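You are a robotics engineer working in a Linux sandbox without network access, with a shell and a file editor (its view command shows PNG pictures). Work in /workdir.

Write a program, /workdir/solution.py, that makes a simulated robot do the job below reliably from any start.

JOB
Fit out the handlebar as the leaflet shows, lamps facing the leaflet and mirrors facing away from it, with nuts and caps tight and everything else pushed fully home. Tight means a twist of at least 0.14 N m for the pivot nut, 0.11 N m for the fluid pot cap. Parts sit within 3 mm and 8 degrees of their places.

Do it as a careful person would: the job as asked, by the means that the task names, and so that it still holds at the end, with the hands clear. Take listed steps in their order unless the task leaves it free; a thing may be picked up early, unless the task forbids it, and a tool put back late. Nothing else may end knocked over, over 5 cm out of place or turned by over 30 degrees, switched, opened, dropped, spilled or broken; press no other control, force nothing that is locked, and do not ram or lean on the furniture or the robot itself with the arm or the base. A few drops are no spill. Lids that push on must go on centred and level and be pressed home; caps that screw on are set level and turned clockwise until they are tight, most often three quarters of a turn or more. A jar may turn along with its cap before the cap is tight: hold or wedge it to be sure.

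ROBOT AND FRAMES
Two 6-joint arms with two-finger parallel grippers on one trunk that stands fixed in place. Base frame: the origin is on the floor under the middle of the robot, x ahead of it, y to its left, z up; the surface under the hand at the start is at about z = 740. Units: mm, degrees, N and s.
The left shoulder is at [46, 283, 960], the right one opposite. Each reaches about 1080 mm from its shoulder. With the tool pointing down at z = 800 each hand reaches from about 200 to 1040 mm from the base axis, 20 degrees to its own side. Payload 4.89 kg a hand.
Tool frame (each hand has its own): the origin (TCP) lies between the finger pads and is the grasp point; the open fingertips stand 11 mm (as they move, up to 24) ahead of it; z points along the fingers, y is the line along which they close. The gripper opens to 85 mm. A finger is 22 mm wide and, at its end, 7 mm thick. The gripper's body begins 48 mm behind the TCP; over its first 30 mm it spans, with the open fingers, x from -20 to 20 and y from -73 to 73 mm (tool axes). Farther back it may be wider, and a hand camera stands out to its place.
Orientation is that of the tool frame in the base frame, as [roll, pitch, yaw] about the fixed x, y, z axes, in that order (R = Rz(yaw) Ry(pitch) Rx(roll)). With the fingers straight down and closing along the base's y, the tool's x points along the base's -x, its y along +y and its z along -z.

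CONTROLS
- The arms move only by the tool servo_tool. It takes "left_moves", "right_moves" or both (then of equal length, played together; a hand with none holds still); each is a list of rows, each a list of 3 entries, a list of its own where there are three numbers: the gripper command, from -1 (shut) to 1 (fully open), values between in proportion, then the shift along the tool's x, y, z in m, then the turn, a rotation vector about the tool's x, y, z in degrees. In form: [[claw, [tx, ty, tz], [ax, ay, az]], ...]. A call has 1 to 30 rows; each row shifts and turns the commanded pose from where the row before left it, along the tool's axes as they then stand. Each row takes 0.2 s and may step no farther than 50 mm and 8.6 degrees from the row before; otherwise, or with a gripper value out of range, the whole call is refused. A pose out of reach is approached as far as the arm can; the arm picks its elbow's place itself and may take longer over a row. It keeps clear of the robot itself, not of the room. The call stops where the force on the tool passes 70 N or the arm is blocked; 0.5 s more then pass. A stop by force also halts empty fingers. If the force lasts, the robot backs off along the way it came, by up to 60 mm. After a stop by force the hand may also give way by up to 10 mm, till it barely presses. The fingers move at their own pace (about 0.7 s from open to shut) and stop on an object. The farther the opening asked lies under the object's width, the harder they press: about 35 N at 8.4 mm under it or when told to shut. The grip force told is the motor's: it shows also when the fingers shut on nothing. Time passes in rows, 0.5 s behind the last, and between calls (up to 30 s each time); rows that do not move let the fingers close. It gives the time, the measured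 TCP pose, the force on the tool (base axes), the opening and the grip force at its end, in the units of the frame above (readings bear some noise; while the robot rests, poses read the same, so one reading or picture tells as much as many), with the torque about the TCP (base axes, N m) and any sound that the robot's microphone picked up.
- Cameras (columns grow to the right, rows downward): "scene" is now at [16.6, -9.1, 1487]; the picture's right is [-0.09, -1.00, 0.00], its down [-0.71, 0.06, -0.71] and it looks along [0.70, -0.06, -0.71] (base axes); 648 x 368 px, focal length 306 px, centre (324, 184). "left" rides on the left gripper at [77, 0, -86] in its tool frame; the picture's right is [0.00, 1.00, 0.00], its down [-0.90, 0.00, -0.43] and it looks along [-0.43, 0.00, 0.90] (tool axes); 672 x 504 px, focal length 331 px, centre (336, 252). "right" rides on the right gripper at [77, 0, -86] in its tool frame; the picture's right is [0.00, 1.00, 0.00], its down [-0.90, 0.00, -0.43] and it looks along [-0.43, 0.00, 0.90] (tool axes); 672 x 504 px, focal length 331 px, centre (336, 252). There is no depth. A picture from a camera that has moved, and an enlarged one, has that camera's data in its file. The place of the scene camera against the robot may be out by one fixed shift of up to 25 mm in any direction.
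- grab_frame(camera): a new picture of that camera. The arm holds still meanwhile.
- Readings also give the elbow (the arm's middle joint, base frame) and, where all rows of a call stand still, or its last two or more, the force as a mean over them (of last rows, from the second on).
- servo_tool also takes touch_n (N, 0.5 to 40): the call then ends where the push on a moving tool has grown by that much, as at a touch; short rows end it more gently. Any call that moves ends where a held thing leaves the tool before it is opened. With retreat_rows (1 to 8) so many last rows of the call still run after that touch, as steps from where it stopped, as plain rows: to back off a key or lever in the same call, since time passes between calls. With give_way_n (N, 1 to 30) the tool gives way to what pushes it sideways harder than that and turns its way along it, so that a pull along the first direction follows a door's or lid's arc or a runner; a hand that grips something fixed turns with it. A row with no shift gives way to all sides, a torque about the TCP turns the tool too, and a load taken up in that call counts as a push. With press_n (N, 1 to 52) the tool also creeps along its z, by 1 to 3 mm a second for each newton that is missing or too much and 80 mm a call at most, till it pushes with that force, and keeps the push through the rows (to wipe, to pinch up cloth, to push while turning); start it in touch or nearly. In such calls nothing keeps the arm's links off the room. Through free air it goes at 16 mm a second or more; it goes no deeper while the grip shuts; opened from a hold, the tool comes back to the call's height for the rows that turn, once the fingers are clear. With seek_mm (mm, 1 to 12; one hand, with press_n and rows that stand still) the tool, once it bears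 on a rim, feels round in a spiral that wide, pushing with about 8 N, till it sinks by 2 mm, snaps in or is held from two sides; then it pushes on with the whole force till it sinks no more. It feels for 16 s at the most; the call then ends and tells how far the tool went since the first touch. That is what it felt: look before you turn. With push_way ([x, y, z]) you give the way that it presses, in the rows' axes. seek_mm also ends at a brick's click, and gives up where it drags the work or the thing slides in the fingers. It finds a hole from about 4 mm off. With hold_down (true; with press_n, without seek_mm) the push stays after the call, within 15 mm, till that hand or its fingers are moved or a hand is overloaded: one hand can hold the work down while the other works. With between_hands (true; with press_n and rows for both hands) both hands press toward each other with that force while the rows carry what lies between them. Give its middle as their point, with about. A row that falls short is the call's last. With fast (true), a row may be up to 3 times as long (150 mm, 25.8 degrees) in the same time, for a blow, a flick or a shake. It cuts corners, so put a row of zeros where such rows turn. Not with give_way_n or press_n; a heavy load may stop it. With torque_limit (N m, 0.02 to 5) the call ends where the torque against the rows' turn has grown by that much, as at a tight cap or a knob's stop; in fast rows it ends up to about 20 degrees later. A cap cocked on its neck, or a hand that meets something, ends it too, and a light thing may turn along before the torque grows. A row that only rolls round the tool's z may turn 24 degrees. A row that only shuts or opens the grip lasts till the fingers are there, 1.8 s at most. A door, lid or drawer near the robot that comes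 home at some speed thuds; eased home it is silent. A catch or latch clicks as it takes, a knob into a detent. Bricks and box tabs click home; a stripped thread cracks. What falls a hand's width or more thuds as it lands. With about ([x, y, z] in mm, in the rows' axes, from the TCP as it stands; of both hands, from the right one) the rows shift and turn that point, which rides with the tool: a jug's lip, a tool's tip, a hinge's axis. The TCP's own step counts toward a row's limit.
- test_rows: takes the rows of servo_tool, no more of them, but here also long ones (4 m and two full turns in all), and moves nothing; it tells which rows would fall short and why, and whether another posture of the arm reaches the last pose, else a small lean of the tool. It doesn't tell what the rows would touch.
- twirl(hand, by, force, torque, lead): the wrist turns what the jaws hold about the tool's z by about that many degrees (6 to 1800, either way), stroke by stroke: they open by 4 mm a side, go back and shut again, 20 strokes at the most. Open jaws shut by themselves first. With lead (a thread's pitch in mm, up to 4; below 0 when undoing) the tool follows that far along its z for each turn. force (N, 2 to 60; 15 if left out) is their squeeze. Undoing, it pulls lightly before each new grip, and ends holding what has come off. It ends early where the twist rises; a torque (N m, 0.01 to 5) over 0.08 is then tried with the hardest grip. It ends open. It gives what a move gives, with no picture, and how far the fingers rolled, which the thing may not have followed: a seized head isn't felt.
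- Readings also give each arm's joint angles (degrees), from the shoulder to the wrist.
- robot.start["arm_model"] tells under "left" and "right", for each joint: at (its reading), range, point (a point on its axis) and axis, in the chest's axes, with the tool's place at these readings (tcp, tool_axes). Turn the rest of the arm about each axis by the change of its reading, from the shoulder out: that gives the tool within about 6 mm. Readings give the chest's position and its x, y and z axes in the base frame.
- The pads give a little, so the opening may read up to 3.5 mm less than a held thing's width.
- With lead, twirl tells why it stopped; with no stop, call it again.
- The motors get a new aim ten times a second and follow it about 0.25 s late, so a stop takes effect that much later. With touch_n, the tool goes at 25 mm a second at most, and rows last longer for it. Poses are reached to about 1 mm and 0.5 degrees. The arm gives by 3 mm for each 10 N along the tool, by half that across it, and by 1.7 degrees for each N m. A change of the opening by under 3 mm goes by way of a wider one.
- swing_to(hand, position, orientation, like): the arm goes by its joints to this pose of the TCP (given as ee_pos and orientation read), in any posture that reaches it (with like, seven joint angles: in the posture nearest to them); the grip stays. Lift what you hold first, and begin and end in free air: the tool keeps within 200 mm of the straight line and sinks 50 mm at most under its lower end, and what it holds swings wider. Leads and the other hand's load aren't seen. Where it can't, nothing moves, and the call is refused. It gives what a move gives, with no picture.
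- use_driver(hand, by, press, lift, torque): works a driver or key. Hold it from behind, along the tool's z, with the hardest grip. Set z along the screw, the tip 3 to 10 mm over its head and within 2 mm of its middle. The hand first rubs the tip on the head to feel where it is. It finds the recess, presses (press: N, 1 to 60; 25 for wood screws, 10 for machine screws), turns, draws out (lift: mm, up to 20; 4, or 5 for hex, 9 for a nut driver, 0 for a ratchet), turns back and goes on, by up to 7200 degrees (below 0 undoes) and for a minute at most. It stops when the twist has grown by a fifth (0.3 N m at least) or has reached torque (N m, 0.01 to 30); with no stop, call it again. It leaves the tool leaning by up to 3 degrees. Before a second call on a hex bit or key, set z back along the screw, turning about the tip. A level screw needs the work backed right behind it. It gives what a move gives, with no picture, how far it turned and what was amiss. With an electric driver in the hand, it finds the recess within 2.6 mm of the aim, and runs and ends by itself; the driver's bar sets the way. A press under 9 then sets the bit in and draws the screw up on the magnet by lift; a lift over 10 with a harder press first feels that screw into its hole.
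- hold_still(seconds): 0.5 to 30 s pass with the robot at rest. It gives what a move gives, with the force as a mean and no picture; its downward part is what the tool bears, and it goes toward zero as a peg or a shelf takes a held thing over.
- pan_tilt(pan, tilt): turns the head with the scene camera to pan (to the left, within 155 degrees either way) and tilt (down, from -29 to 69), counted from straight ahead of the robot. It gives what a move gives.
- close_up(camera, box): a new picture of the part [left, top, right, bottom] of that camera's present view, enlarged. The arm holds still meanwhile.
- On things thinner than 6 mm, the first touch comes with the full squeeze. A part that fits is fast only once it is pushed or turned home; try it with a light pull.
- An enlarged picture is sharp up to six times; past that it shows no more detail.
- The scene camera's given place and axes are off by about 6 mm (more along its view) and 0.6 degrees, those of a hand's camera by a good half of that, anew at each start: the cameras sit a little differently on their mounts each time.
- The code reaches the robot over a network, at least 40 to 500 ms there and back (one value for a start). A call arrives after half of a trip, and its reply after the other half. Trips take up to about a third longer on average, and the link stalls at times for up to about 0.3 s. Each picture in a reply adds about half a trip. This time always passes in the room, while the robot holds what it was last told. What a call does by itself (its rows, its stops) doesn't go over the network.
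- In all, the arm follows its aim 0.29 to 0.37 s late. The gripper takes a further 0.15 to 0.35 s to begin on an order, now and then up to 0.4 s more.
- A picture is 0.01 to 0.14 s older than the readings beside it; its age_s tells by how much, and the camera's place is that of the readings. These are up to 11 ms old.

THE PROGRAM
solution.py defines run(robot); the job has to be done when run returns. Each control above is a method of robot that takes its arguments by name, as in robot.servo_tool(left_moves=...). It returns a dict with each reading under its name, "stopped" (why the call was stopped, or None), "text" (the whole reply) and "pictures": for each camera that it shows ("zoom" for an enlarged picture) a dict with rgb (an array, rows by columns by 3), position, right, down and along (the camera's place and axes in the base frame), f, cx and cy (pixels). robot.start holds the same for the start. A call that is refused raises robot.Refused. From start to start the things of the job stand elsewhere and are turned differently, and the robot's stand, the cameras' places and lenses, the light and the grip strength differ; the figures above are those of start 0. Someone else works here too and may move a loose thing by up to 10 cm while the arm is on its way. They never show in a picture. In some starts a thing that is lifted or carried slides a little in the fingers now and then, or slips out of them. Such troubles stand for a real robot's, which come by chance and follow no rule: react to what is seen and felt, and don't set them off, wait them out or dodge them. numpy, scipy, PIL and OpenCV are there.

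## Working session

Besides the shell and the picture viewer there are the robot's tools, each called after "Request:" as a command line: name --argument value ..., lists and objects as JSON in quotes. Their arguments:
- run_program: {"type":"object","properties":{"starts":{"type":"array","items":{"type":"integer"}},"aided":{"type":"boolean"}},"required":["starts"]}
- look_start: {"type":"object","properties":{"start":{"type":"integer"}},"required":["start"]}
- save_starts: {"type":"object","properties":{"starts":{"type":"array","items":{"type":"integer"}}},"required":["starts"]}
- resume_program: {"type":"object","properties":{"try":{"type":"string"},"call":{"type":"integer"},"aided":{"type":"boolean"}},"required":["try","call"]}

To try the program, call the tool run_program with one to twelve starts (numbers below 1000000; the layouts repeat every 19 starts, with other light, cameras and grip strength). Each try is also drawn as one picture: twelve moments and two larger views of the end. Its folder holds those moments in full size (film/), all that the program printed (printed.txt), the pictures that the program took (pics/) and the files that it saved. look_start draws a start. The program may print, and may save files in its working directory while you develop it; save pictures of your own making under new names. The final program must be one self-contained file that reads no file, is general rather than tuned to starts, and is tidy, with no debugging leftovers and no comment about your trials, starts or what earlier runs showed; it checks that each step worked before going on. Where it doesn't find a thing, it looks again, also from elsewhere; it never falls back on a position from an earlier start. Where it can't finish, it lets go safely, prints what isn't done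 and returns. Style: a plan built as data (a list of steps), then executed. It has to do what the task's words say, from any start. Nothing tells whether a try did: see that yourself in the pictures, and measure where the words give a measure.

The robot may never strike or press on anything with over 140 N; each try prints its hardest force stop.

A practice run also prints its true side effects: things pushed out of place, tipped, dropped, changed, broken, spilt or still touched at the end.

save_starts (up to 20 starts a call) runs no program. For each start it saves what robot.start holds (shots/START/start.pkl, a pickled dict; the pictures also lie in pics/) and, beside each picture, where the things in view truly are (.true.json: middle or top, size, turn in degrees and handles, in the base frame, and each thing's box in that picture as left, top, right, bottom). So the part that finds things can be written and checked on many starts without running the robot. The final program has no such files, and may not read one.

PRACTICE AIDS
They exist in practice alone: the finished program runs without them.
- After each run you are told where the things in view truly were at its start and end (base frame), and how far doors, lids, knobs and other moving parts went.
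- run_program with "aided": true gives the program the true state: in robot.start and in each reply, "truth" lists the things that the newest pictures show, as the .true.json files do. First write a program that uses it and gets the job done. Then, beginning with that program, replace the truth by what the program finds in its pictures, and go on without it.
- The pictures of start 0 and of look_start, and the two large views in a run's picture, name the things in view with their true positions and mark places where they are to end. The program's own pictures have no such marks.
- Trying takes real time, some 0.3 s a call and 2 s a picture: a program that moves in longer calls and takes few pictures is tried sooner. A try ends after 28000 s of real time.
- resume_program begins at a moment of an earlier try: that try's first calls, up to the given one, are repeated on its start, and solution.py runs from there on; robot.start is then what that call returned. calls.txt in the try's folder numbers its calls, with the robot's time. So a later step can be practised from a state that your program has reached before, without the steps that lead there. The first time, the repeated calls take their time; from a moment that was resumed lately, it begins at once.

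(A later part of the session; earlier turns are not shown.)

View /workdir/runs/016_start20/film.png

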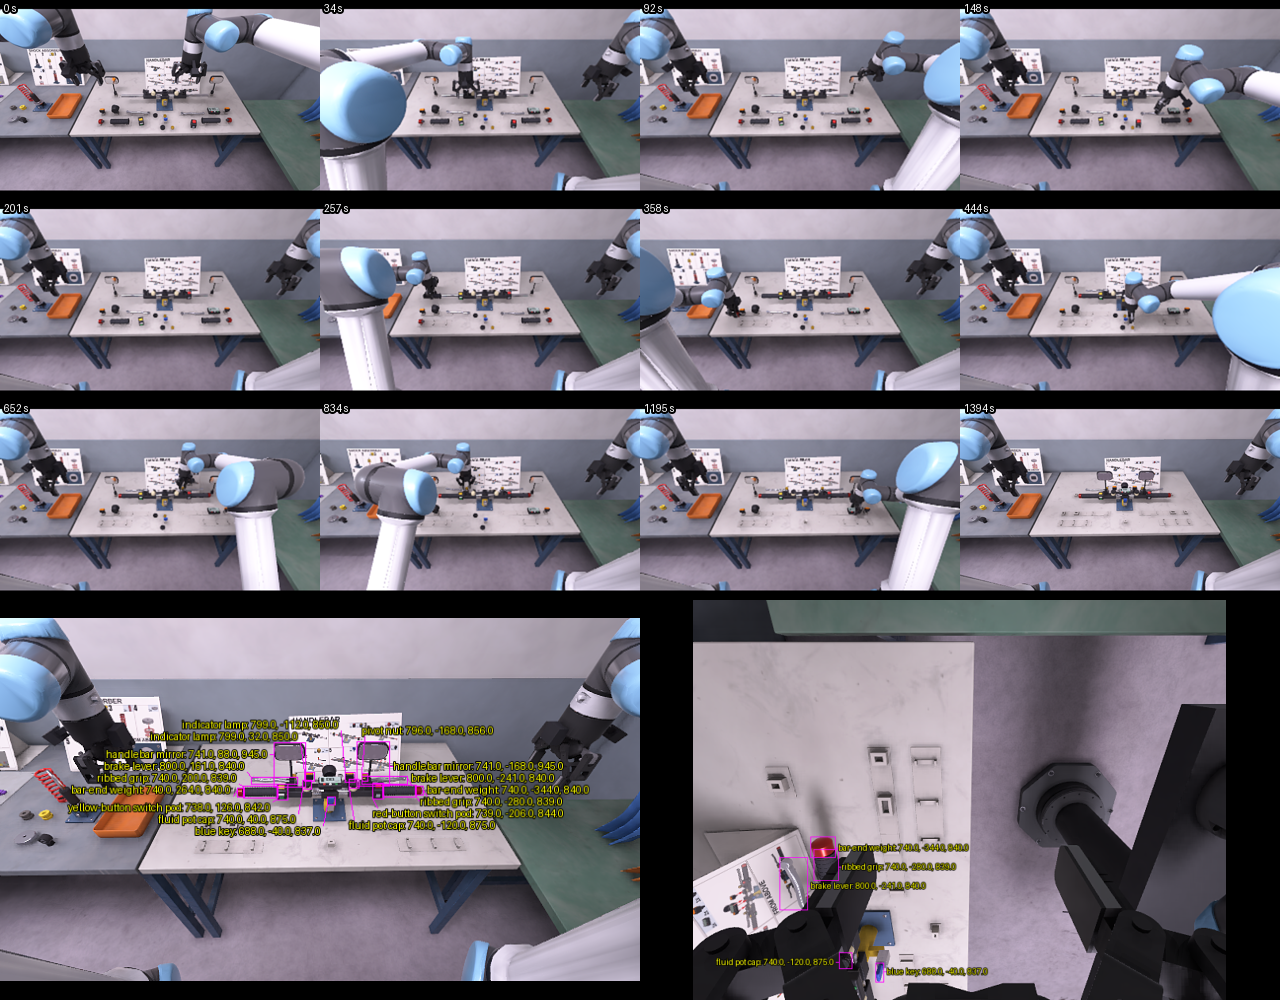

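```bash
cd /workdir && ls && wc -l src/*.py && cat build.sh && cat src/a_head.py src/b_vision.py
```

```text
ba.py
build.sh
cache11.py
cal0.pkl
calrun.py
dat0.py
data
dev.py
ex2.py
explib.py
gen.py
geo.py
kin.py
lib.py
mont.py
pics
proto_lib.py
proto_run.py
runs
shots
solution.py
src
start0
t_detect.py
t_grasp.py
t_survey.py
tri.py
views.txt
zoomrun.py
   59 src/a_head.py
  339 src/b_vision.py
   98 src/c_models.py
  129 src/d_parts.py
  133 src/e_hand.py
  159 src/f_grasps.py
  144 src/g_bench.py
  176 src/h_fitter.py
   29 src/i_plan.py
 1266 total
#!/bin/bash
cd /workdir
if [ "$1" = dev ]; then cat src/*.py dev.py $2 > solution.py; else cat src/*.py > solution.py; fi
python3 -c "import ast;ast.parse(open('solution.py').read())" && wc -l solution.py
"""Fit out the handlebar as its leaflet shows.

The bar and the parts are found by laying the outlines of simple solid models over the pictures.
Lengths are in mm, angles in degrees, forces in N. The bar's frame has its origin in the middle of
the tube, x toward the leaflet, y to the left along the tube and z up. Each part's frame lies
parallel to it when the part is fitted.
"""
import itertools
from dataclasses import dataclass
from functools import cached_property, lru_cache

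import cv2
import numpy as np
from scipy.optimize import least_squares
from scipy.spatial import ConvexHull
from scipy.spatial.transform import Rotation

X, Y, Z = np.eye(3)


# ---------------------------------------------------------------- poses

def turn(axis, degrees):
    return Rotation.from_rotvec(np.radians(degrees) * np.asarray(axis, float)).as_matrix()


def turn_between(start, end):
    """The rotation vector, in degrees and in the axes of start, that leads from start to end."""
    return np.degrees(Rotation.from_matrix(start.T @ end).as_rotvec())


def unit(vectors):
    vectors = np.asarray(vectors, float)
    return vectors / np.linalg.norm(vectors, axis=-1, keepdims=True)


class Pose:
    def __init__(self, p=(0, 0, 0), R=np.eye(3)):
        self.p, self.R = np.array(p, float), np.array(R, float)

    def __matmul__(self, other):
        return Pose(self.place(other.p), self.R @ other.R)

    def __add__(self, shift):
        return Pose(self.p + shift, self.R)

    def __sub__(self, shift):
        return Pose(self.p - shift, self.R)

    def place(self, points):
        return np.asarray(points) @ self.R.T + self.p

    def inverse(self):
        return Pose(-self.p @ self.R, self.R.T)

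    def apart(self, other):
        """Distance and angle to another pose."""
        return np.linalg.norm(self.p - other.p), np.linalg.norm(turn_between(self.R, other.R))


# ---------------------------------------------------------------- solid models

# Each colour is a mix of red, green and blue in which it outshines what lies around it,
# and the level that the mix passes on a surface of that colour (white paper being 1, 1, 1).
COLOURS = {
    "black": ((-1 / 3, -1 / 3, -1 / 3), -0.55),
    "pale": ((1 / 3, 1 / 3, 1 / 3), 0.45),
    "steel": ((-4, 0, 4), 0.03),
    "red": ((1, -1, 0), 0.15),
    "yellow": ((0, 1, -1), 0.12),
    "orange": ((1, 0, -1), 0.25),
    "blue": ((-1, 0, 1), 0.08),
}
LEVELS = np.array([level for _, level in COLOURS.values()])
PALE, STEEL = (list(COLOURS).index(colour) for colour in ("pale", "steel"))
BALL = unit([d for d in itertools.product((-1, 0, 1), repeat=3) if any(d)])


class Solid:
    """A convex body. One without a colour only hides what lies behind it."""

    def __init__(self, points, colour=None):
        hull = ConvexHull(points)
        self.points, self.colour = hull.points[hull.vertices], colour
        self.planes = np.unique(hull.equations.round(4), axis=0)
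        self.faces, self.volume = hull.points[hull.simplices], hull.volume

    def skin(self, pitch):
        """Points all over the surface, about this far apart."""
        points = []
        for face in self.faces:
            n = int(np.ptp(face, axis=0).max() / pitch * 1.5) + 1
            points.append(np.array([(i, j, n - i - j) for i in range(n + 1) for j in range(n + 1 - i)]) @ face / n)
        points = np.vstack(points)
        return np.vstack([self.points, points[np.unique((points // pitch), axis=0, return_index=True)[1]]])

    def hides(self, eye, points):
        """Which of the points this body hides from the eye (all in the body's frame)."""
        height = self.planes[:, :3] @ eye + self.planes[:, 3] + 0.3
        rate = (points - eye) @ self.planes[:, :3].T
        crossing = -height / np.where(abs(rate) < 1e-9, 1e-9, rate)
        enter = np.where(rate < 0, crossing, 0).max(axis=1)
        leave = np.where(rate >= 0, crossing, 1).min(axis=1)
        return enter < np.minimum(leave, 1)


def block(colour, xs, ys, zs, fillet=0.0):
    corners = np.array(list(itertools.product(*[(min(s) + fillet, max(s) - fillet) for s in (xs, ys, zs)])))
    return Solid((corners[:, None] + fillet * BALL).reshape(-1, 3), colour)


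def lathed(colour, axis, centre, profile, flats=(0, 0)):
    """A body of revolution from (height, radius) pairs; flats stretch it to a rounded rectangle."""
    angles = np.radians(np.arange(7.5, 360, 15))
    ring = np.c_[np.cos(angles), np.sin(angles)]
    across = np.delete(np.eye(3), np.argmax(abs(axis)), axis=0)
    rings = [(radius * ring + np.sign(ring) * flats) @ across + height * axis for height, radius in profile]
    return Solid(np.vstack(rings) + centre, colour)


def finger_solids(gap):
    """The pads, the links and the palm at this opening, in the tool frame."""
    tip, inner = finger_reach(gap), gap / 2 - 0.5

    def mirrored(corners, sides):
        return Solid([(front * x, side * y, z) for x, y, z in corners for front in (1, -1) for side in sides])

    pad = [(11.5, inner, tip + 0.5), (11.5, inner + 7.5, tip + 0.5), (11.5, inner, tip - 38),
           (11.5, inner + 8, tip - 38), (8, inner + 14, tip - 38), (8, inner + 12, tip - 19)]
    joint = [(14, inner, tip - 39), (14, inner + 12, tip - 39), (8, inner + 30, tip - 40), (8, inner + 33, tip - 50),
             (20, inner, tip - 54), (20, inner + 12, tip - 52)]
    link = [(20, inner, tip - 54), (20, inner + 12, tip - 52), (8, inner + 33, tip - 50),
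            (20, 8, -90), (20, 22, -95), (8, 43 + 0.35 * gap, -90)]
    palm = [(15, 16, -48), (20, 40, -62), (38, 40, -80), (38, 40, -150)]
    return [mirrored(palm, (1, -1))] + [mirrored(shape, (side,)) for shape in (pad, joint, link) for side in (1, -1)]


def finger_reach(gap):
    """How far the fingertips stand ahead of the TCP at this opening."""
    return np.sqrt(57.15 ** 2 - (gap / 2 - 5) ** 2) - 32.8


# ---------------------------------------------------------------- pictures

HAND_CAMERA = Pose((77, 0, -86), turn(Y, -25.47) @ turn(Z, 90))


@dataclass
class Outline:
    """Points on the visible outline of a model."""
    points: np.ndarray
    normals: np.ndarray
    colours: np.ndarray


class View:
    """A picture of a hand's camera. Screens are (pose, solids) pairs of things that may be in the way."""

    def __init__(self, picture, tool, mount, gap):
        self.tool, self.mount, self.fingers, self.screens = tool, mount, finger_solids(gap), []
        self.f, self.centre = picture["f"], np.array([picture["cx"], picture["cy"]])
        rgb = cv2.GaussianBlur(picture["rgb"].astype(np.float32), (0, 0), 0.8)
        self.height, self.width = rgb.shape[:2]
        unclipped = rgb[rgb.max(axis=2) < 253]
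        light = unclipped.mean(axis=1)
        white = np.median(unclipped[light >= np.percentile(light, 75)], axis=0)
        balanced = np.where(rgb < 250, rgb / white, (rgb / white).max(axis=2, keepdims=True))
        self.mixes = np.array([balanced @ np.float32(mix) for mix, _ in COLOURS.values()])
        self._edge_maps = {}

    @property
    def camera(self):
        return self.tool @ self.mount

    def project(self, points):
        camera = self.camera
        local = (points - camera.p) @ camera.R
        return local[..., :2] / np.maximum(local[..., 2:], 1) * self.f + self.centre

    def covers(self, pixels, margin=4):
        return ((pixels > margin) & (pixels < (self.width - margin, self.height - margin))).all(axis=-1)

    def sample(self, colours, pixels):
        """The mix of each row's colour at that row's pixels."""
        values = np.zeros(pixels.shape[:2], np.float32)
        for colour in np.unique(colours):
            rows = colours == colour
            values[rows] = cv2.remap(self.mixes[colour], (pixels[rows] - 0.5).astype(np.float32), None,
                                     cv2.INTER_LINEAR, borderMode=cv2.BORDER_REPLICATE)
        return values

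    def hidden(self, points):
        hidden, camera = np.zeros(len(points), bool), self.camera
        for pose, solids in [(self.tool, self.fingers)] + self.screens:
            back = pose.inverse()
            eye, local = back.place(camera.p), back.place(points)
            for solid in solids:
                hidden |= solid.hides(eye, local)
        return hidden

    def outline(self, solids, pose, spacing=3.0, screened=True):
        """The model's outline as this camera would see it, a point every few pixels."""
        pieces = []
        for solid in (s for s in solids if s.colour):
            corners = pose.place(solid.points)
            pixels = self.project(corners)
            ring = cv2.convexHull(pixels.astype(np.float32), returnPoints=False)[:, 0]
            ring = np.append(ring, ring[0])
            sides = np.diff(pixels[ring], axis=0)
            run = np.append(0, np.cumsum(np.linalg.norm(sides, axis=1)))
            marks = np.linspace(0, run[-1], int(np.clip(run[-1] / spacing, 4, 300)), endpoint=False)
            side = np.searchsorted(run, marks, side="right") - 1
            points = np.transpose([np.interp(marks, run, corners[ring, k]) for k in range(3)])
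            pieces.append((points, unit(sides[side] @ [[0, -1], [1, 0]]),
                           np.full(len(marks), list(COLOURS).index(solid.colour))))
        points, normals, colours = (np.concatenate(column) for column in zip(*pieces))
        beside = points + 0.5 * normals @ self.camera.R[:, :2].T
        back = pose.inverse()
        eye, near, keep = back.place(self.camera.p), back.place(beside), np.ones(len(points), bool)
        for solid in solids:
            alike = np.array(list(COLOURS))[colours[keep]] == solid.colour
            keep[keep] = ~solid.hides(eye, np.where(alike[:, None], 2 * near[keep] - eye, near[keep]))
        if screened:
            keep &= self.covers(self.project(points))
        if screened and keep.any():
            keep[keep] = ~self.hidden(beside[keep])
        return Outline(points[keep], normals[keep], colours[keep])

    def edges(self, outline, reach):
        """For each outline point: how far out along its normal the picture has an edge, and how clear it is."""
        steps = np.arange(-reach - 1.5, reach + 1.6, 0.5)
        pixels = self.project(outline.points)[:, None] + steps[:, None] * outline.normals[:, None]
        values = self.sample(outline.colours, pixels)
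        drop, steps = values[:, :-4] - values[:, 4:], steps[2:-2]
        shiny = outline.colours == STEEL  # it may be lighter or darker than what lies beside it
        light = self.sample(np.full(shiny.sum(), PALE), pixels[shiny])
        drop[shiny] += abs(light[:, :-4] - light[:, 4:])
        before, middle, after = drop[:, :-2], drop[:, 1:-1], drop[:, 2:]
        peaks = np.where((middle >= before) & (middle > after), np.maximum(middle, 0), 0)
        best = np.argmax(np.minimum(peaks, 0.2) * np.exp(-(steps[1:-1] / reach) ** 2), axis=1)
        pick = np.arange(len(best)), best
        bend = np.minimum(before[pick] - 2 * middle[pick] + after[pick], -1e-6)
        offset = steps[1:-1][best] + np.clip(0.25 * (before[pick] - after[pick]) / bend, -0.25, 0.25)
        return offset, np.clip((peaks[pick] - 0.02) / 0.06, 0, 1)

    def edge_map(self, colour):
        """Per direction of the outward normal, how well each pixel lies near an edge of this colour."""
        if colour not in self._edge_maps:
            mix, level = self.mixes[colour], LEVELS[colour]
            slope = -np.dstack([cv2.Sobel(mix, -1, 1, 0), cv2.Sobel(mix, -1, 0, 1)]) / 4
            size = np.linalg.norm(slope, axis=2) + 1e-6
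            clear = np.clip((size - 0.02) / 0.08, 0, 1) * (cv2.dilate(mix, np.ones((5, 5))) > level)
            maps = []
            for angle in np.arange(16) * np.pi / 8:
                along = np.maximum(slope @ np.float32([np.cos(angle), np.sin(angle)]) / size, 0)
                maps.append(cv2.blur(np.float32(clear * along ** 6), (3, 3)))
            self._edge_maps[colour] = np.array(maps)
        return self._edge_maps[colour]

    def lookup(self, image, points):
        """What an image of the picture's size holds where these points appear."""
        pixels = self.project(points).astype(int)
        return image[..., pixels[..., 1].clip(0, self.height - 1), pixels[..., 0].clip(0, self.width - 1)]

    def tinted(self, solids):
        """The pixels that have one of the model's colours."""
        colours = [list(COLOURS).index(colour) for colour in {solid.colour for solid in solids} if colour]
        return np.any([cv2.dilate(self.mixes[c], np.ones((7, 7))) > LEVELS[c] + 0.03 for c in colours], axis=0)

    def unexplained(self):
        """The pixels that show neither the fingers nor a thing that is known already."""
        image = np.ones((self.height, self.width), np.uint8)
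        for pose, solids in [(self.tool, self.fingers)] + self.screens:
            for solid in (s for s in solids if s.colour != "blue"):
                pixels = self.project(pose.place(solid.points)).clip(-5000, 5000).astype(np.int32)
                cv2.fillConvexPoly(image, cv2.convexHull(pixels), 0)
        return cv2.erode(image, np.ones((7, 7))) > 0

    def likeness(self, solids, pose, shifts):
        """A rough score for the model's outline at each of many shifts from the pose."""
        outline = self.outline(solids, pose, spacing=5, screened=False)
        pixels = self.project(outline.points[:, None] + shifts).astype(int)
        columns, rows = pixels[..., 0].clip(0, self.width - 1), pixels[..., 1].clip(0, self.height - 1)
        ways = np.round(np.arctan2(outline.normals[:, 1], outline.normals[:, 0]) * 8 / np.pi).astype(int) % 16
        scores = np.zeros(len(shifts))
        for colour in np.unique(outline.colours):
            own = outline.colours == colour
            scores += self.edge_map(colour)[ways[own, None], rows[own], columns[own]].sum(axis=0)
        return scores / max(len(ways), 1)

    def witness(self, solids, pose):
        """The share of the model's outline that is in sight, and how well the picture bears it out.

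        Each of the model's colours has to agree, and a glimpse of the model does not count in full.
        """
        outline = self.outline(solids, pose)
        if len(outline.points) < 8:
            return 0.0, 0.0
        offset, clear = self.edges(outline, 3)
        inside = self.project(outline.points)[:, None] - np.array([[1.5], [3.0]]) * outline.normals[:, None]
        tinted = self.sample(outline.colours, inside).max(axis=1) > LEVELS[outline.colours]
        borne = clear * tinted * np.exp(-(offset / 2) ** 4)
        worst = ((np.bincount(outline.colours, borne) + 5 * borne.mean()) / (np.bincount(outline.colours) + 5)).min()
        seen = len(borne) / len(self.outline(solids, pose, screened=False).points)
        return seen, min(1, seen / 0.4) * (2 * borne.mean() + worst) / 3


def match(views, solids, pose):
    """How well the views show the model at this pose, from 0 to 1. Near and open views count most."""
    seen, scores = np.transpose([view.witness(solids, pose) for view in views])
    distances = np.array([view.camera.apart(pose)[0] for view in views])
    return np.average(scores, weights=(seen + 1e-3) ** 2 / distances ** 4)


def refine(views, solids, pose, shifts, turns, reaches=(6, 4, 3, 2, 2), trust=(5.0, 5.0)):
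    """Move a model along and about the given axes until its outline lies on the edges in the views.

    trust tells by how many mm and degrees the given pose may be off.
    """
    freedom = np.array([np.r_[axis, 0, 0, 0] for axis in shifts] + [np.r_[0, 0, 0, axis] for axis in turns])
    stiffness = np.diag([trust[0] ** -2] * len(shifts) + [trust[1] ** -2] * len(turns))
    moved = np.zeros(len(freedom))
    for reach in reaches:
        slopes, offsets, weights = [], [], []
        for view in views:
            outline = view.outline(solids, pose)
            offset, clear = view.edges(outline, reach)
            pixels, arms = view.project(outline.points), outline.points - pose.p
            nudged = [view.project(outline.points + f[:3] + np.cross(np.radians(f[3:]), arms)) for f in freedom]
            slopes.append(np.transpose([((n - pixels) * outline.normals).sum(axis=1) for n in nudged]))
            offsets.append(offset)
            weights.append(clear)
        slopes, offsets, weights = np.concatenate(slopes), np.concatenate(offsets), np.concatenate(weights)
        step = np.zeros(len(freedom))
        for scale in (1, 0.5, 0.25, 0.25):
            robust = 0.3 * weights / (1 + ((offsets - slopes @ step) / (scale * reach)) ** 2)
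            step = np.linalg.solve(slopes.T * robust @ slopes + stiffness,
                                   slopes.T @ (robust * offsets) - stiffness @ moved)
        moved += step
        change = step @ freedom
        pose = Pose(pose.p + change[:3], turn(change[3:], 1) @ pose.R)
    return pose


def sweep(view, solids, poses, area, keep=4, pitch=2.5, tile=80):
    """Slide a model over an area, in each of the poses, and return the likeliest places."""
    grid = np.array([(x, y, 0) for x in np.arange(*area[:, 0], pitch) for y in np.arange(*area[:, 1], pitch)])
    grid = grid[view.covers(view.project(grid + poses[0].p), -40)]
    centres = np.array([solid.points.mean(axis=0) for solid in solids if solid.colour])
    tinted = view.tinted(solids)
    masks = np.array([tinted, tinted & view.unexplained()])
    hits = []
    for pose in poses:
        shifts = grid[view.lookup(tinted, grid + pose.place(centres[0]))]
        shifts = shifts[view.covers(view.project(shifts + pose.place(centres.mean(axis=0))), 8)]
        shares = view.lookup(masks, shifts[:, None] + pose.place(centres)).mean(axis=2)
        shifts = shifts[(shares[0] > 0.65) & (shares[1] > 0.3)]
        tiles = (shifts // tile) @ (100, 1, 0)
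        for number in np.unique(tiles):
            near = shifts[tiles == number]
            scores = view.likeness(solids, pose + near.mean(axis=0), near - near.mean(axis=0))
            hits.append((scores.max(), pose + near[scores.argmax()]))
    best = []
    for _, pose in sorted(hits, key=lambda hit: -hit[0]):
        if len(best) < keep and all(pose.apart(other)[0] > 8 or pose.apart(other)[1] > 25 for other in best):
            best.append(pose)
    return best


def calibrate(views, solids, pose):
    """Find how a hand's camera really sits, together with the pose of a model that it saw from several sides."""
    spread = np.array([4, 4, 4, 0.4, 0.4, 0.4, 20, 20, 20, 5])

    def unpack(x):
        return HAND_CAMERA @ Pose(x[:3], turn(x[3:6], 1)), Pose(pose.p + x[6:9], turn(Z, x[9]) @ pose.R)

    def misses(x, marks):
        seat, model = unpack(x)
        result = [0.5 * x / spread]
        for view, (points, normals, edges, clear) in zip(views, marks):
            view.mount = seat
            result.append(clear * ((view.project(model.place(points)) - edges) * normals).sum(axis=1))
        return np.concatenate(result)

    x = np.zeros(10)
    for reach in (8, 3, 2):
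        (seat, model), marks = unpack(x), []
        for view in views:
            view.mount = seat
            own = refine([view], solids, model, [X, Y, Z], [Z], (14, 10, 6, 3)) if reach > 3 else model
            outline = view.outline(solids, own)
            offset, clear = view.edges(outline, min(reach, 3))
            marks.append((own.inverse().place(outline.points), outline.normals,
                          view.project(outline.points) + offset[:, None] * outline.normals, clear))
        x = least_squares(misses, x, args=(marks,), loss="cauchy", f_scale=reach / 4, x_scale=spread).x
    misses(x, marks)
    return unpack(x)
```

```bash
cd /workdir && cat src/c_models.py src/d_parts.py src/e_hand.py
```

```text
# ---------------------------------------------------------------- the things of the job

def bar_solids():
    solids = [lathed(None, Y, (0, 0, 0), [(-300, 11), (300, 11)]),
              lathed(None, Z, (0, 0, 0), [(-94, 20), (-15, 20)]),
              block(None, (-45, 0), (-9, 9), (-45, -28)),
              block("black", (-18.6, 18.6), (-29.6, 29.6), (-18.4, 8), 2),
              block("blue", (-54.4, 54.4), (-59.4, 59.4), (-100, -92), 1),
              block("black", (-14, 14), (-22, 22), (8, 27.5)),
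              block("black", (47.2, 68.8), (-83.7, 83.7), (-29, -22.7), 1),
              block("black", (15, 52), (-11.6, 11.6), (-29, -22), 1),
              block("black", (48.3, 67.7), (-14.7, 14.7), (-23, -2.4)),
              block(None, (-62.8, -41.2), (-10.8, 10.8), (-34, -8))]
    for side in (1, -1):
        solids += [block("black", (-15.7, 15.7), (side * 62.3, side * 149.2), (-15.3, 12), 2),
                   block("black", (-10.8, 10.8), (side * 118.3, side * 137.8), (10, 28.5)),
                   block("black", (15, 69.7), (side * 114.2, side * 145.7), (-13.2, -6.5), 1),
                   block("black", (42.4, 69.8), (side * 140, side * 157.7), (-13.2, -6.5), 1),
                   block("black", (48.3, 67.7), (side * 63.2, side * 80.8), (-23, -2.4)),
                   lathed("pale", Z, (0, side * 80, 0), [(12, 15), (27.3, 15), (28.3, 14)]),
                   lathed("pale", Z, (0, side * 80, 0), [(26, 9.6), (34.6, 9.6)])]
    return solids


def pod_solids(colour, button_xs, button_top):
    return [lathed("black", Y, (0, 0, 0), [(-16, 7.7), (-15, 8.7), (15, 8.7), (16, 7.7)], flats=(13.3, 13.3)),
            block(colour, button_xs, (-9.8, 9.8), (21.5, button_top), 1.2),
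            block(None, (-25.5, -20), (-9, 9), (-11, 12))]


def grip_solids(side):
    return [lathed("black", side * Y, (0, 0, 0), [(-54, 16.3), (57, 16.3), (58, 15.3)]),
            lathed("black", side * Y, (0, 0, 0), [(-58, 19), (-57, 20), (-54, 20), (-53, 19)])]


def weight_solids(side):
    return [lathed("red", side * Y, (0, 0, 0), [(0, 15.4), (1, 15.9), (17.2, 15.9), (21.8, 10.6), (22.8, 6.6)]),
            lathed("black", side * Y, (0, 0, 0), [(0, 7.8), (-9.5, 7.8), (-10.5, 6.8)])]


def lever_solids(side):
    """The origin lies under the eye; the shaft is given by points (x, y, half width) on its middle line."""
    shaft = [(0, 0, 5.5), (-1.5, 16, 5.6), (-1.5, 30, 5.3), (2.5, 44, 5.5), (6.8, 60, 5.2), (5.7, 82, 5.1),
             (3.9, 105, 4.9), (6.8, 126, 4.8), (11.2, 148, 4.3)]

    def disc(x, y, radius):
        return lathed("steel", Z, (x, side * y, 0), [(0, radius - 1), (1, radius), (11, radius), (12, radius - 1)])

    def bead(x, y, radius):
        profile = [(6 + way * height, share * radius) for height, share in ((2, 1), (4.3, 0.78), (6, 0.4))
                   for way in (1, -1)]
        return lathed("steel", Z, (x, side * y, 0), profile).points

    links = [Solid(np.vstack([bead(*one), bead(*two)]), "steel") for one, two in zip(shaft, shaft[1:])]
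    return [disc(0, 0, 10.3), disc(*shaft[-1][:2], 7.4)] + links


def nut_solids():
    return [lathed("yellow", Z, (0, 0, 0), [(5.2, 9), (6.2, 9.9), (19.3, 9.9), (20.3, 8.9)]),
            lathed("yellow", Z, (0, 0, 0), [(0, 6.8), (7, 6.8)])]


def cap_solids():
    return [lathed("black", Z, (0, 0, 0), [(0, 15), (1, 15.6), (12.7, 15.6), (13.7, 14.6)])]


def peg(half_x, half_y, top):
    """Parts that plug in have their origin at the end of the peg."""
    return block(None, (-half_x, half_x), (-half_y, half_y), (0, top))


def key_solids():
    return [block("blue", (-3.8, 3.8), (-12, 12), (23.5, 47), 3), peg(2, 4.5, 24)]


def display_solids():
    return [block("black", (-24.4, 24.4), (-39.5, 39.5), (12.2, 31.9), 3.5),
            block("pale", (-11, 21.3), (-35.7, 35.7), (31, 32.2)), peg(5, 12, 13)]


def indicator_solids():
    return [block("black", (-10.3, 2.6), (-15.3, 15.3), (23.1, 47.5), 3),
            block("orange", (1.9, 12.7), (-14.3, 14.3), (24.8, 45.2), 3),
            block("orange", (-6.3, 9.2), (-12.2, 12.2), (44, 48.1), 1), peg(6, 4, 24)]


def headlamp_solids():
    return [lathed("black", X, (0, 0, 50), [(-18.1, 19.5), (-16.6, 21.5), (15, 24.6)]),
            lathed(None, X, (0, 0, 50), [(16.5, 25.5), (21.2, 25.5)]), peg(5, 9, 27)]


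def mirror_solids():
    stalk = [lathed(None, Z, foot, [(0, 3.6), (1, 3.6)]).points for foot in ((0, 0, 40), (4, 0, 122))]
    head = [(-2.4, 22.3), (-1.4, 24.3), (9.7, 24.3), (12.7, 20.3)]
    return [block("black", (-9, 9), (-8.7, 8.7), (14.2, 42), 2), Solid(np.vstack(stalk), "black"),
            lathed("black", X, (0, 0, 149), head, flats=(23.4, 6.4)), peg(6, 4, 15)]


DOWN = np.diag([-1.0, 1.0, -1.0])  # the tool with its fingers down and its camera toward the robot
TABLE = -100.0  # the height of the table top in the bar's frame
BAR = bar_solids()


def outward(side):
    """The tool with its fingers down, closing across the bar, and its camera toward that side."""
    return turn(Z, -90 * side) @ DOWN


@dataclass(eq=False)
class Grasp:
    tool: Pose  # in the part's frame
    width: float
    cost: float  # how far it is from the handiest grasp of its part


def pinches(point, width, bite, tool, cost=0):
    """All grasps that close on a point along the given tool's y, with the fingertips a bite beyond it."""
    grasps = []
    for pitch, flip, shallow in itertools.product(range(-165, 181, 15), (0, 180), (0, 4)):
        R = tool @ turn(Y, pitch) @ turn(Z, flip)
        grasps.append(Grasp(Pose(point + R[:, 2] * (bite - shallow - finger_reach(width)), R), width,
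                            cost + abs(pitch) + flip / 6 + 8 * shallow))
    return grasps


@dataclass
class Thread:
    pitch: float
    angle: float  # from being set on until tight
    torque: float
    lift: float  # how high over its home the part stands when it is set on


@dataclass(eq=False)
class Part:
    name: str
    side: int  # 1 if the left hand fits it, -1 if the right one does
    solids: list
    grasps: list
    home: Pose
    way: np.ndarray  # the direction in which it goes on
    run: float  # from its first touch to its home
    height: float  # of its origin over the table as it is laid out
    on_stand: bool = True
    snaps: bool = True
    axis: np.ndarray = None  # about which it is round
    thread: Thread = None
    pose: Pose = None  # where it was last seen
    lost: bool = False  # it has to be searched for
    fitted: bool = False

    @cached_property
    def points(self):
        points = np.vstack([solid.points for solid in self.solids])
        return points[ConvexHull(points).vertices]

    @cached_property
    def middle(self):
        return np.average([solid.points.mean(axis=0) for solid in self.solids], axis=0,
                          weights=[solid.volume for solid in self.solids])

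    @cached_property
    def spins(self):
        """The turns that leave the part looking the same."""
        return [Pose()] if self.axis is None else [Pose(R=turn(self.axis, angle)) for angle in range(0, 360, 15)]

    @cached_property
    def rests(self):
        """The ways in which the part can lie on the table: those from which any small tilt lifts its middle."""
        arms = self.points - self.middle
        faces = ConvexHull(arms).equations
        downs = []
        for *down, depth in faces[np.argsort(-faces[:, 3])]:
            tilted = unit(down + np.vstack([0.15 * BALL, 0.35 * BALL]))
            if ((arms @ tilted.T).max(axis=0) > -depth - 0.1).all() and all(
                    spin.place(down) @ other < 0.9 for other in downs for spin in self.spins):
                downs.append(np.array(down))
        turns = [Rotation.align_vectors([-Z], [down])[0].as_matrix() for down in downs]
        return [Pose(Z * (TABLE - (self.points @ R[2]).min()), R) for R in turns]

    def turned(self, pose, limit):
        """The pose in all headings up to the limit, in steps fine enough for a search."""
        if self.axis is not None and abs(pose.R[2] @ self.axis) > 0.95:
            return [pose]
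        step = min(np.degrees(5.5 / np.linalg.norm((self.points - self.middle) @ pose.R[:2].T, axis=1).max()), 15)
        return [Pose(R=turn(Z, step * n)) @ pose for n in range(-int(limit / step), int(limit / step) + 1)]

    def laid_out(self):
        return self.turned(Pose(Z * (TABLE + self.height)), 15 if self.on_stand else 45)

    def tumbled(self):
        return [pose for rest in self.rests for pose in self.turned(rest, 180)]


def catalogue():
    parts = [
        Part("key", 1, key_solids(), pinches((0, 0, 37), 8, 9, outward(1)), Pose((-52, 0, -26)), -Z, 18, 6),
        Part("display", -1, display_solids(), pinches((0, 0, 24), 50, 5, outward(-1)), Pose((0, 0, 15.5)), -Z, 12, 6),
        Part("headlamp", 1, headlamp_solids(), pinches((1.5, 0, 50), 39, 6, outward(1)), Pose((58, 0, -16)), -Z, 14, 6),
    ]
    pods = {1: pod_solids("yellow", (-11.9, 3.6), 26.7), -1: pod_solids("red", (-11, 7.8), 30.1)}
    for word, side in (("left", 1), ("right", -1)):
        tool, out = outward(side), side * Y
        parts += [
            Part(f"{word} switch pod", side, pods[side], pinches((-2, 0, 0), 47.5, 12, tool),
                 Pose(166 * out), -out, 150, 22, on_stand=False),
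            Part(f"{word} grip", side, grip_solids(side), pinches((0, 0, 0), 32, 11, tool),
                 Pose(240 * out), -out, 118, 24, snaps=False, axis=Y),
            Part(f"{word} weight", side, weight_solids(side), pinches(14 * out, 32, 5, tool),
                 Pose(298 * out), -out, 11, 24, axis=Y),
            Part(f"{word} lever", side, lever_solids(side),
                 pinches((0, 0, 7), 20.8, 5, tool) + pinches((6, side * 68, 6), 12, 5, turn(Y, 90) @ tool, 40),
                 Pose((56, side * 128, -6)), -Z, 21, 9, snaps=False),
            Part(f"{word} nut", side, nut_solids(), pinches((0, 0, 14), 20, 7, tool),
                 Pose((56, side * 128, 6)), -Z, 9, 0, on_stand=False, snaps=False, axis=Z,
                 thread=Thread(1.0, 2170, 0.22, 6)),
            Part(f"{word} cap", side, cap_solids(), pinches((0, 0, 9), 31.1, 6, tool),
                 Pose((0, side * 80, 28)), -Z, 7, 0, on_stand=False, snaps=False, axis=Z,
                 thread=Thread(1.25, 1060, 0.18, 3.7)),
            Part(f"{word} indicator", side, indicator_solids(), pinches((1, 0, 36), 24, 8, tool),
                 Pose((58, side * 72, -14)), -Z, 12, 6),
            Part(f"{word} mirror", side, mirror_solids(), pinches((-0.4, 0, 28.6), 18, 6, turn(Y, -40) @ DOWN),
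                 Pose((0, side * 128, 15)), -Z, 14, 6),
        ]
    return {part.name: part for part in parts}


# ---------------------------------------------------------------- a hand

WORKPLACE = Pose((700, 0, 740 - TABLE))  # stands in for the bar's frame until the bar has been seen
WIDE_OPEN = 85
TRAVEL_HEIGHT = 125
STIFFNESS = 2.6  # of the arm, in N per mm


class Trouble(Exception):
    """Something did not go as it should."""


class Hand:
    """An arm with its gripper and camera. Its poses and forces are in the bar's frame."""

    def __init__(self, robot, name, side):
        self.robot, self.name, self.side = robot, name, side
        self.frame, self.mount, self.sounds, self.opening = WORKPLACE, HAND_CAMERA, "", WIDE_OPEN
        self.read(robot.start)
        self.aim = self.pose

    def read(self, reply):
        R = Rotation.from_euler("xyz", reply[f"{self.name}_orientation"], degrees=True).as_matrix()
        self.pose = self.frame.inverse() @ Pose(reply[f"{self.name}_ee_pos"], R)
        self.force = np.array(reply[f"{self.name}_force"]) @ self.frame.R
        self.gap, self.stopped = reply[f"{self.name}_finger_gap"], reply["stopped"] or ""
        self.sounds += str(reply.get("heard") or "")

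    def rebase(self, bar, views=()):
        """Count from this newly measured pose of the bar."""
        back = bar.inverse()
        self.frame, self.pose, self.aim = self.frame @ bar, back @ self.pose, back @ self.aim
        for view in views:
            view.tool = back @ view.tool

    def look(self):
        picture = self.robot.grab_frame(camera=self.name)["pictures"][self.name]
        return View(picture, self.pose, self.mount, self.gap)

    def row(self, shift=(0, 0, 0), spin=(0, 0, 0)):
        return [float(np.clip(2 * self.opening / WIDE_OPEN - 1, -1, 1)),
                [float(x) / 1000 for x in shift], [float(x) for x in spin]]

    def rows(self, start, end, step):
        spin = turn_between(start.R, end.R)
        n = int(max(start.apart(end)[0] / step, np.linalg.norm(spin) / 8.5)) + 1
        return [self.row((end.p - start.p) @ start.R @ turn(spin, i / n) / n, spin / n) for i in range(n)]

    def servo(self, rows, **options):
        for first in range(0, len(rows), 30):
            self.read(self.robot.servo_tool(**{f"{self.name}_moves": rows[first:first + 30]}, **options))
            if self.stopped:
                break

    def move(self, *legs, step=45):
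        """Go through free air from pose to pose; a leg may be a pair of a pose and its own step length."""
        rows = []
        for leg in legs:
            target, length = leg if isinstance(leg, tuple) else (leg, step)
            rows += self.rows(self.aim, target, length)
            self.aim = target
        self.servo(rows + [self.row()])
        distance, angle = self.pose.apart(self.aim)
        if self.stopped or distance > 6 or angle > 3:
            self.aim = self.pose
            raise Trouble(self.stopped or "the arm fell short of its aim")
        self.aim = Pose((self.aim.p + self.pose.p) / 2, self.aim.R @ turn(turn_between(self.aim.R, self.pose.R), 0.5))

    def travel(self, target, *before, height=TRAVEL_HEIGHT):
        """Go to a pose over the top of everything, after the given legs. The wrist never turns the long way."""
        start = self.aim if not before else before[-1][0] if isinstance(before[-1], tuple) else before[-1]
        up, over = (pose + Z * max(0, height - pose.p[2]) for pose in (start, target))
        via = [Pose((up.p + over.p) / 2, DOWN)] if abs(twist(up.R) - twist(over.R)) > 150 else []
        self.move(*before, up, *via, over, (target + Z * min(25, over.p[2] - target.p[2]), 35), (target, 15))

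    def feel(self, target, touch=6, step=5):
        """Go straight toward a pose, but stop at a touch."""
        start = self.aim
        self.servo(self.rows(start, target, step), touch_n=touch)
        way = unit(target.p - start.p + 1e-9)
        self.aim = Pose(target.p + way * ((self.pose.p - target.p) @ way), target.R) if self.stopped else target

    def press(self, force, way, **options):
        """Push with this force; the aim is then as far ahead of the tool as the arm has given."""
        self.servo([self.row()] * 3, press_n=force, push_way=[float(x) for x in way @ self.aim.R], **options)
        self.aim = self.pose + way * max(0, -self.force @ way) / STIFFNESS

    def unload(self, way):
        for _ in range(3):
            load = -self.force @ way
            if load < 4:
                break
            target = self.aim - way * load / STIFFNESS
            self.servo(self.rows(self.aim, target, 3))
            self.aim = target

    def jaws(self, opening):
        if opening != self.opening:
            self.opening = opening
            self.servo([self.row()])

    def twirl(self, angle, thread):
        """Turn what is between the fingers; returns how far it went and whether it has come tight."""
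        turned = 0
        while abs(angle - turned) > 30:
            by = float(np.clip(angle - turned, -720, 720))
            tighten = {"torque": thread.torque} if by > 0 else {}
            reply = self.robot.twirl(hand=self.name, by=by, force=15 if by > 0 else 40,
                                     lead=thread.pitch * np.sign(by), **tighten)
            self.read(reply)
            self.aim, self.opening = self.pose, self.gap
            turned += np.sign(by) * abs(reply["fingers rolled"])
            if "twist" in self.stopped or abs(reply["fingers rolled"]) < 10:
                break
        return turned, "torque asked for" in self.stopped


def twist(R):
    """How far a tool is turned about its own z, counted from DOWN."""
    _, _, z, w = Rotation.from_matrix(DOWN.T @ R).as_quat(canonical=True)
    return np.degrees(2 * np.arctan2(z, w))


def tilt(R):
    return np.degrees(np.arccos(np.clip(-R[2, 2], -1, 1)))


def station(target, distance, elevation, heading=0):
    """The pose of a tool whose camera looks at the target from this distance."""
    camera = turn(Z, heading) @ turn(Y, elevation - 90) @ DOWN @ turn(Z, 90)
    return Pose(target - distance * camera[:, 2], camera) @ HAND_CAMERA.inverse()
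```

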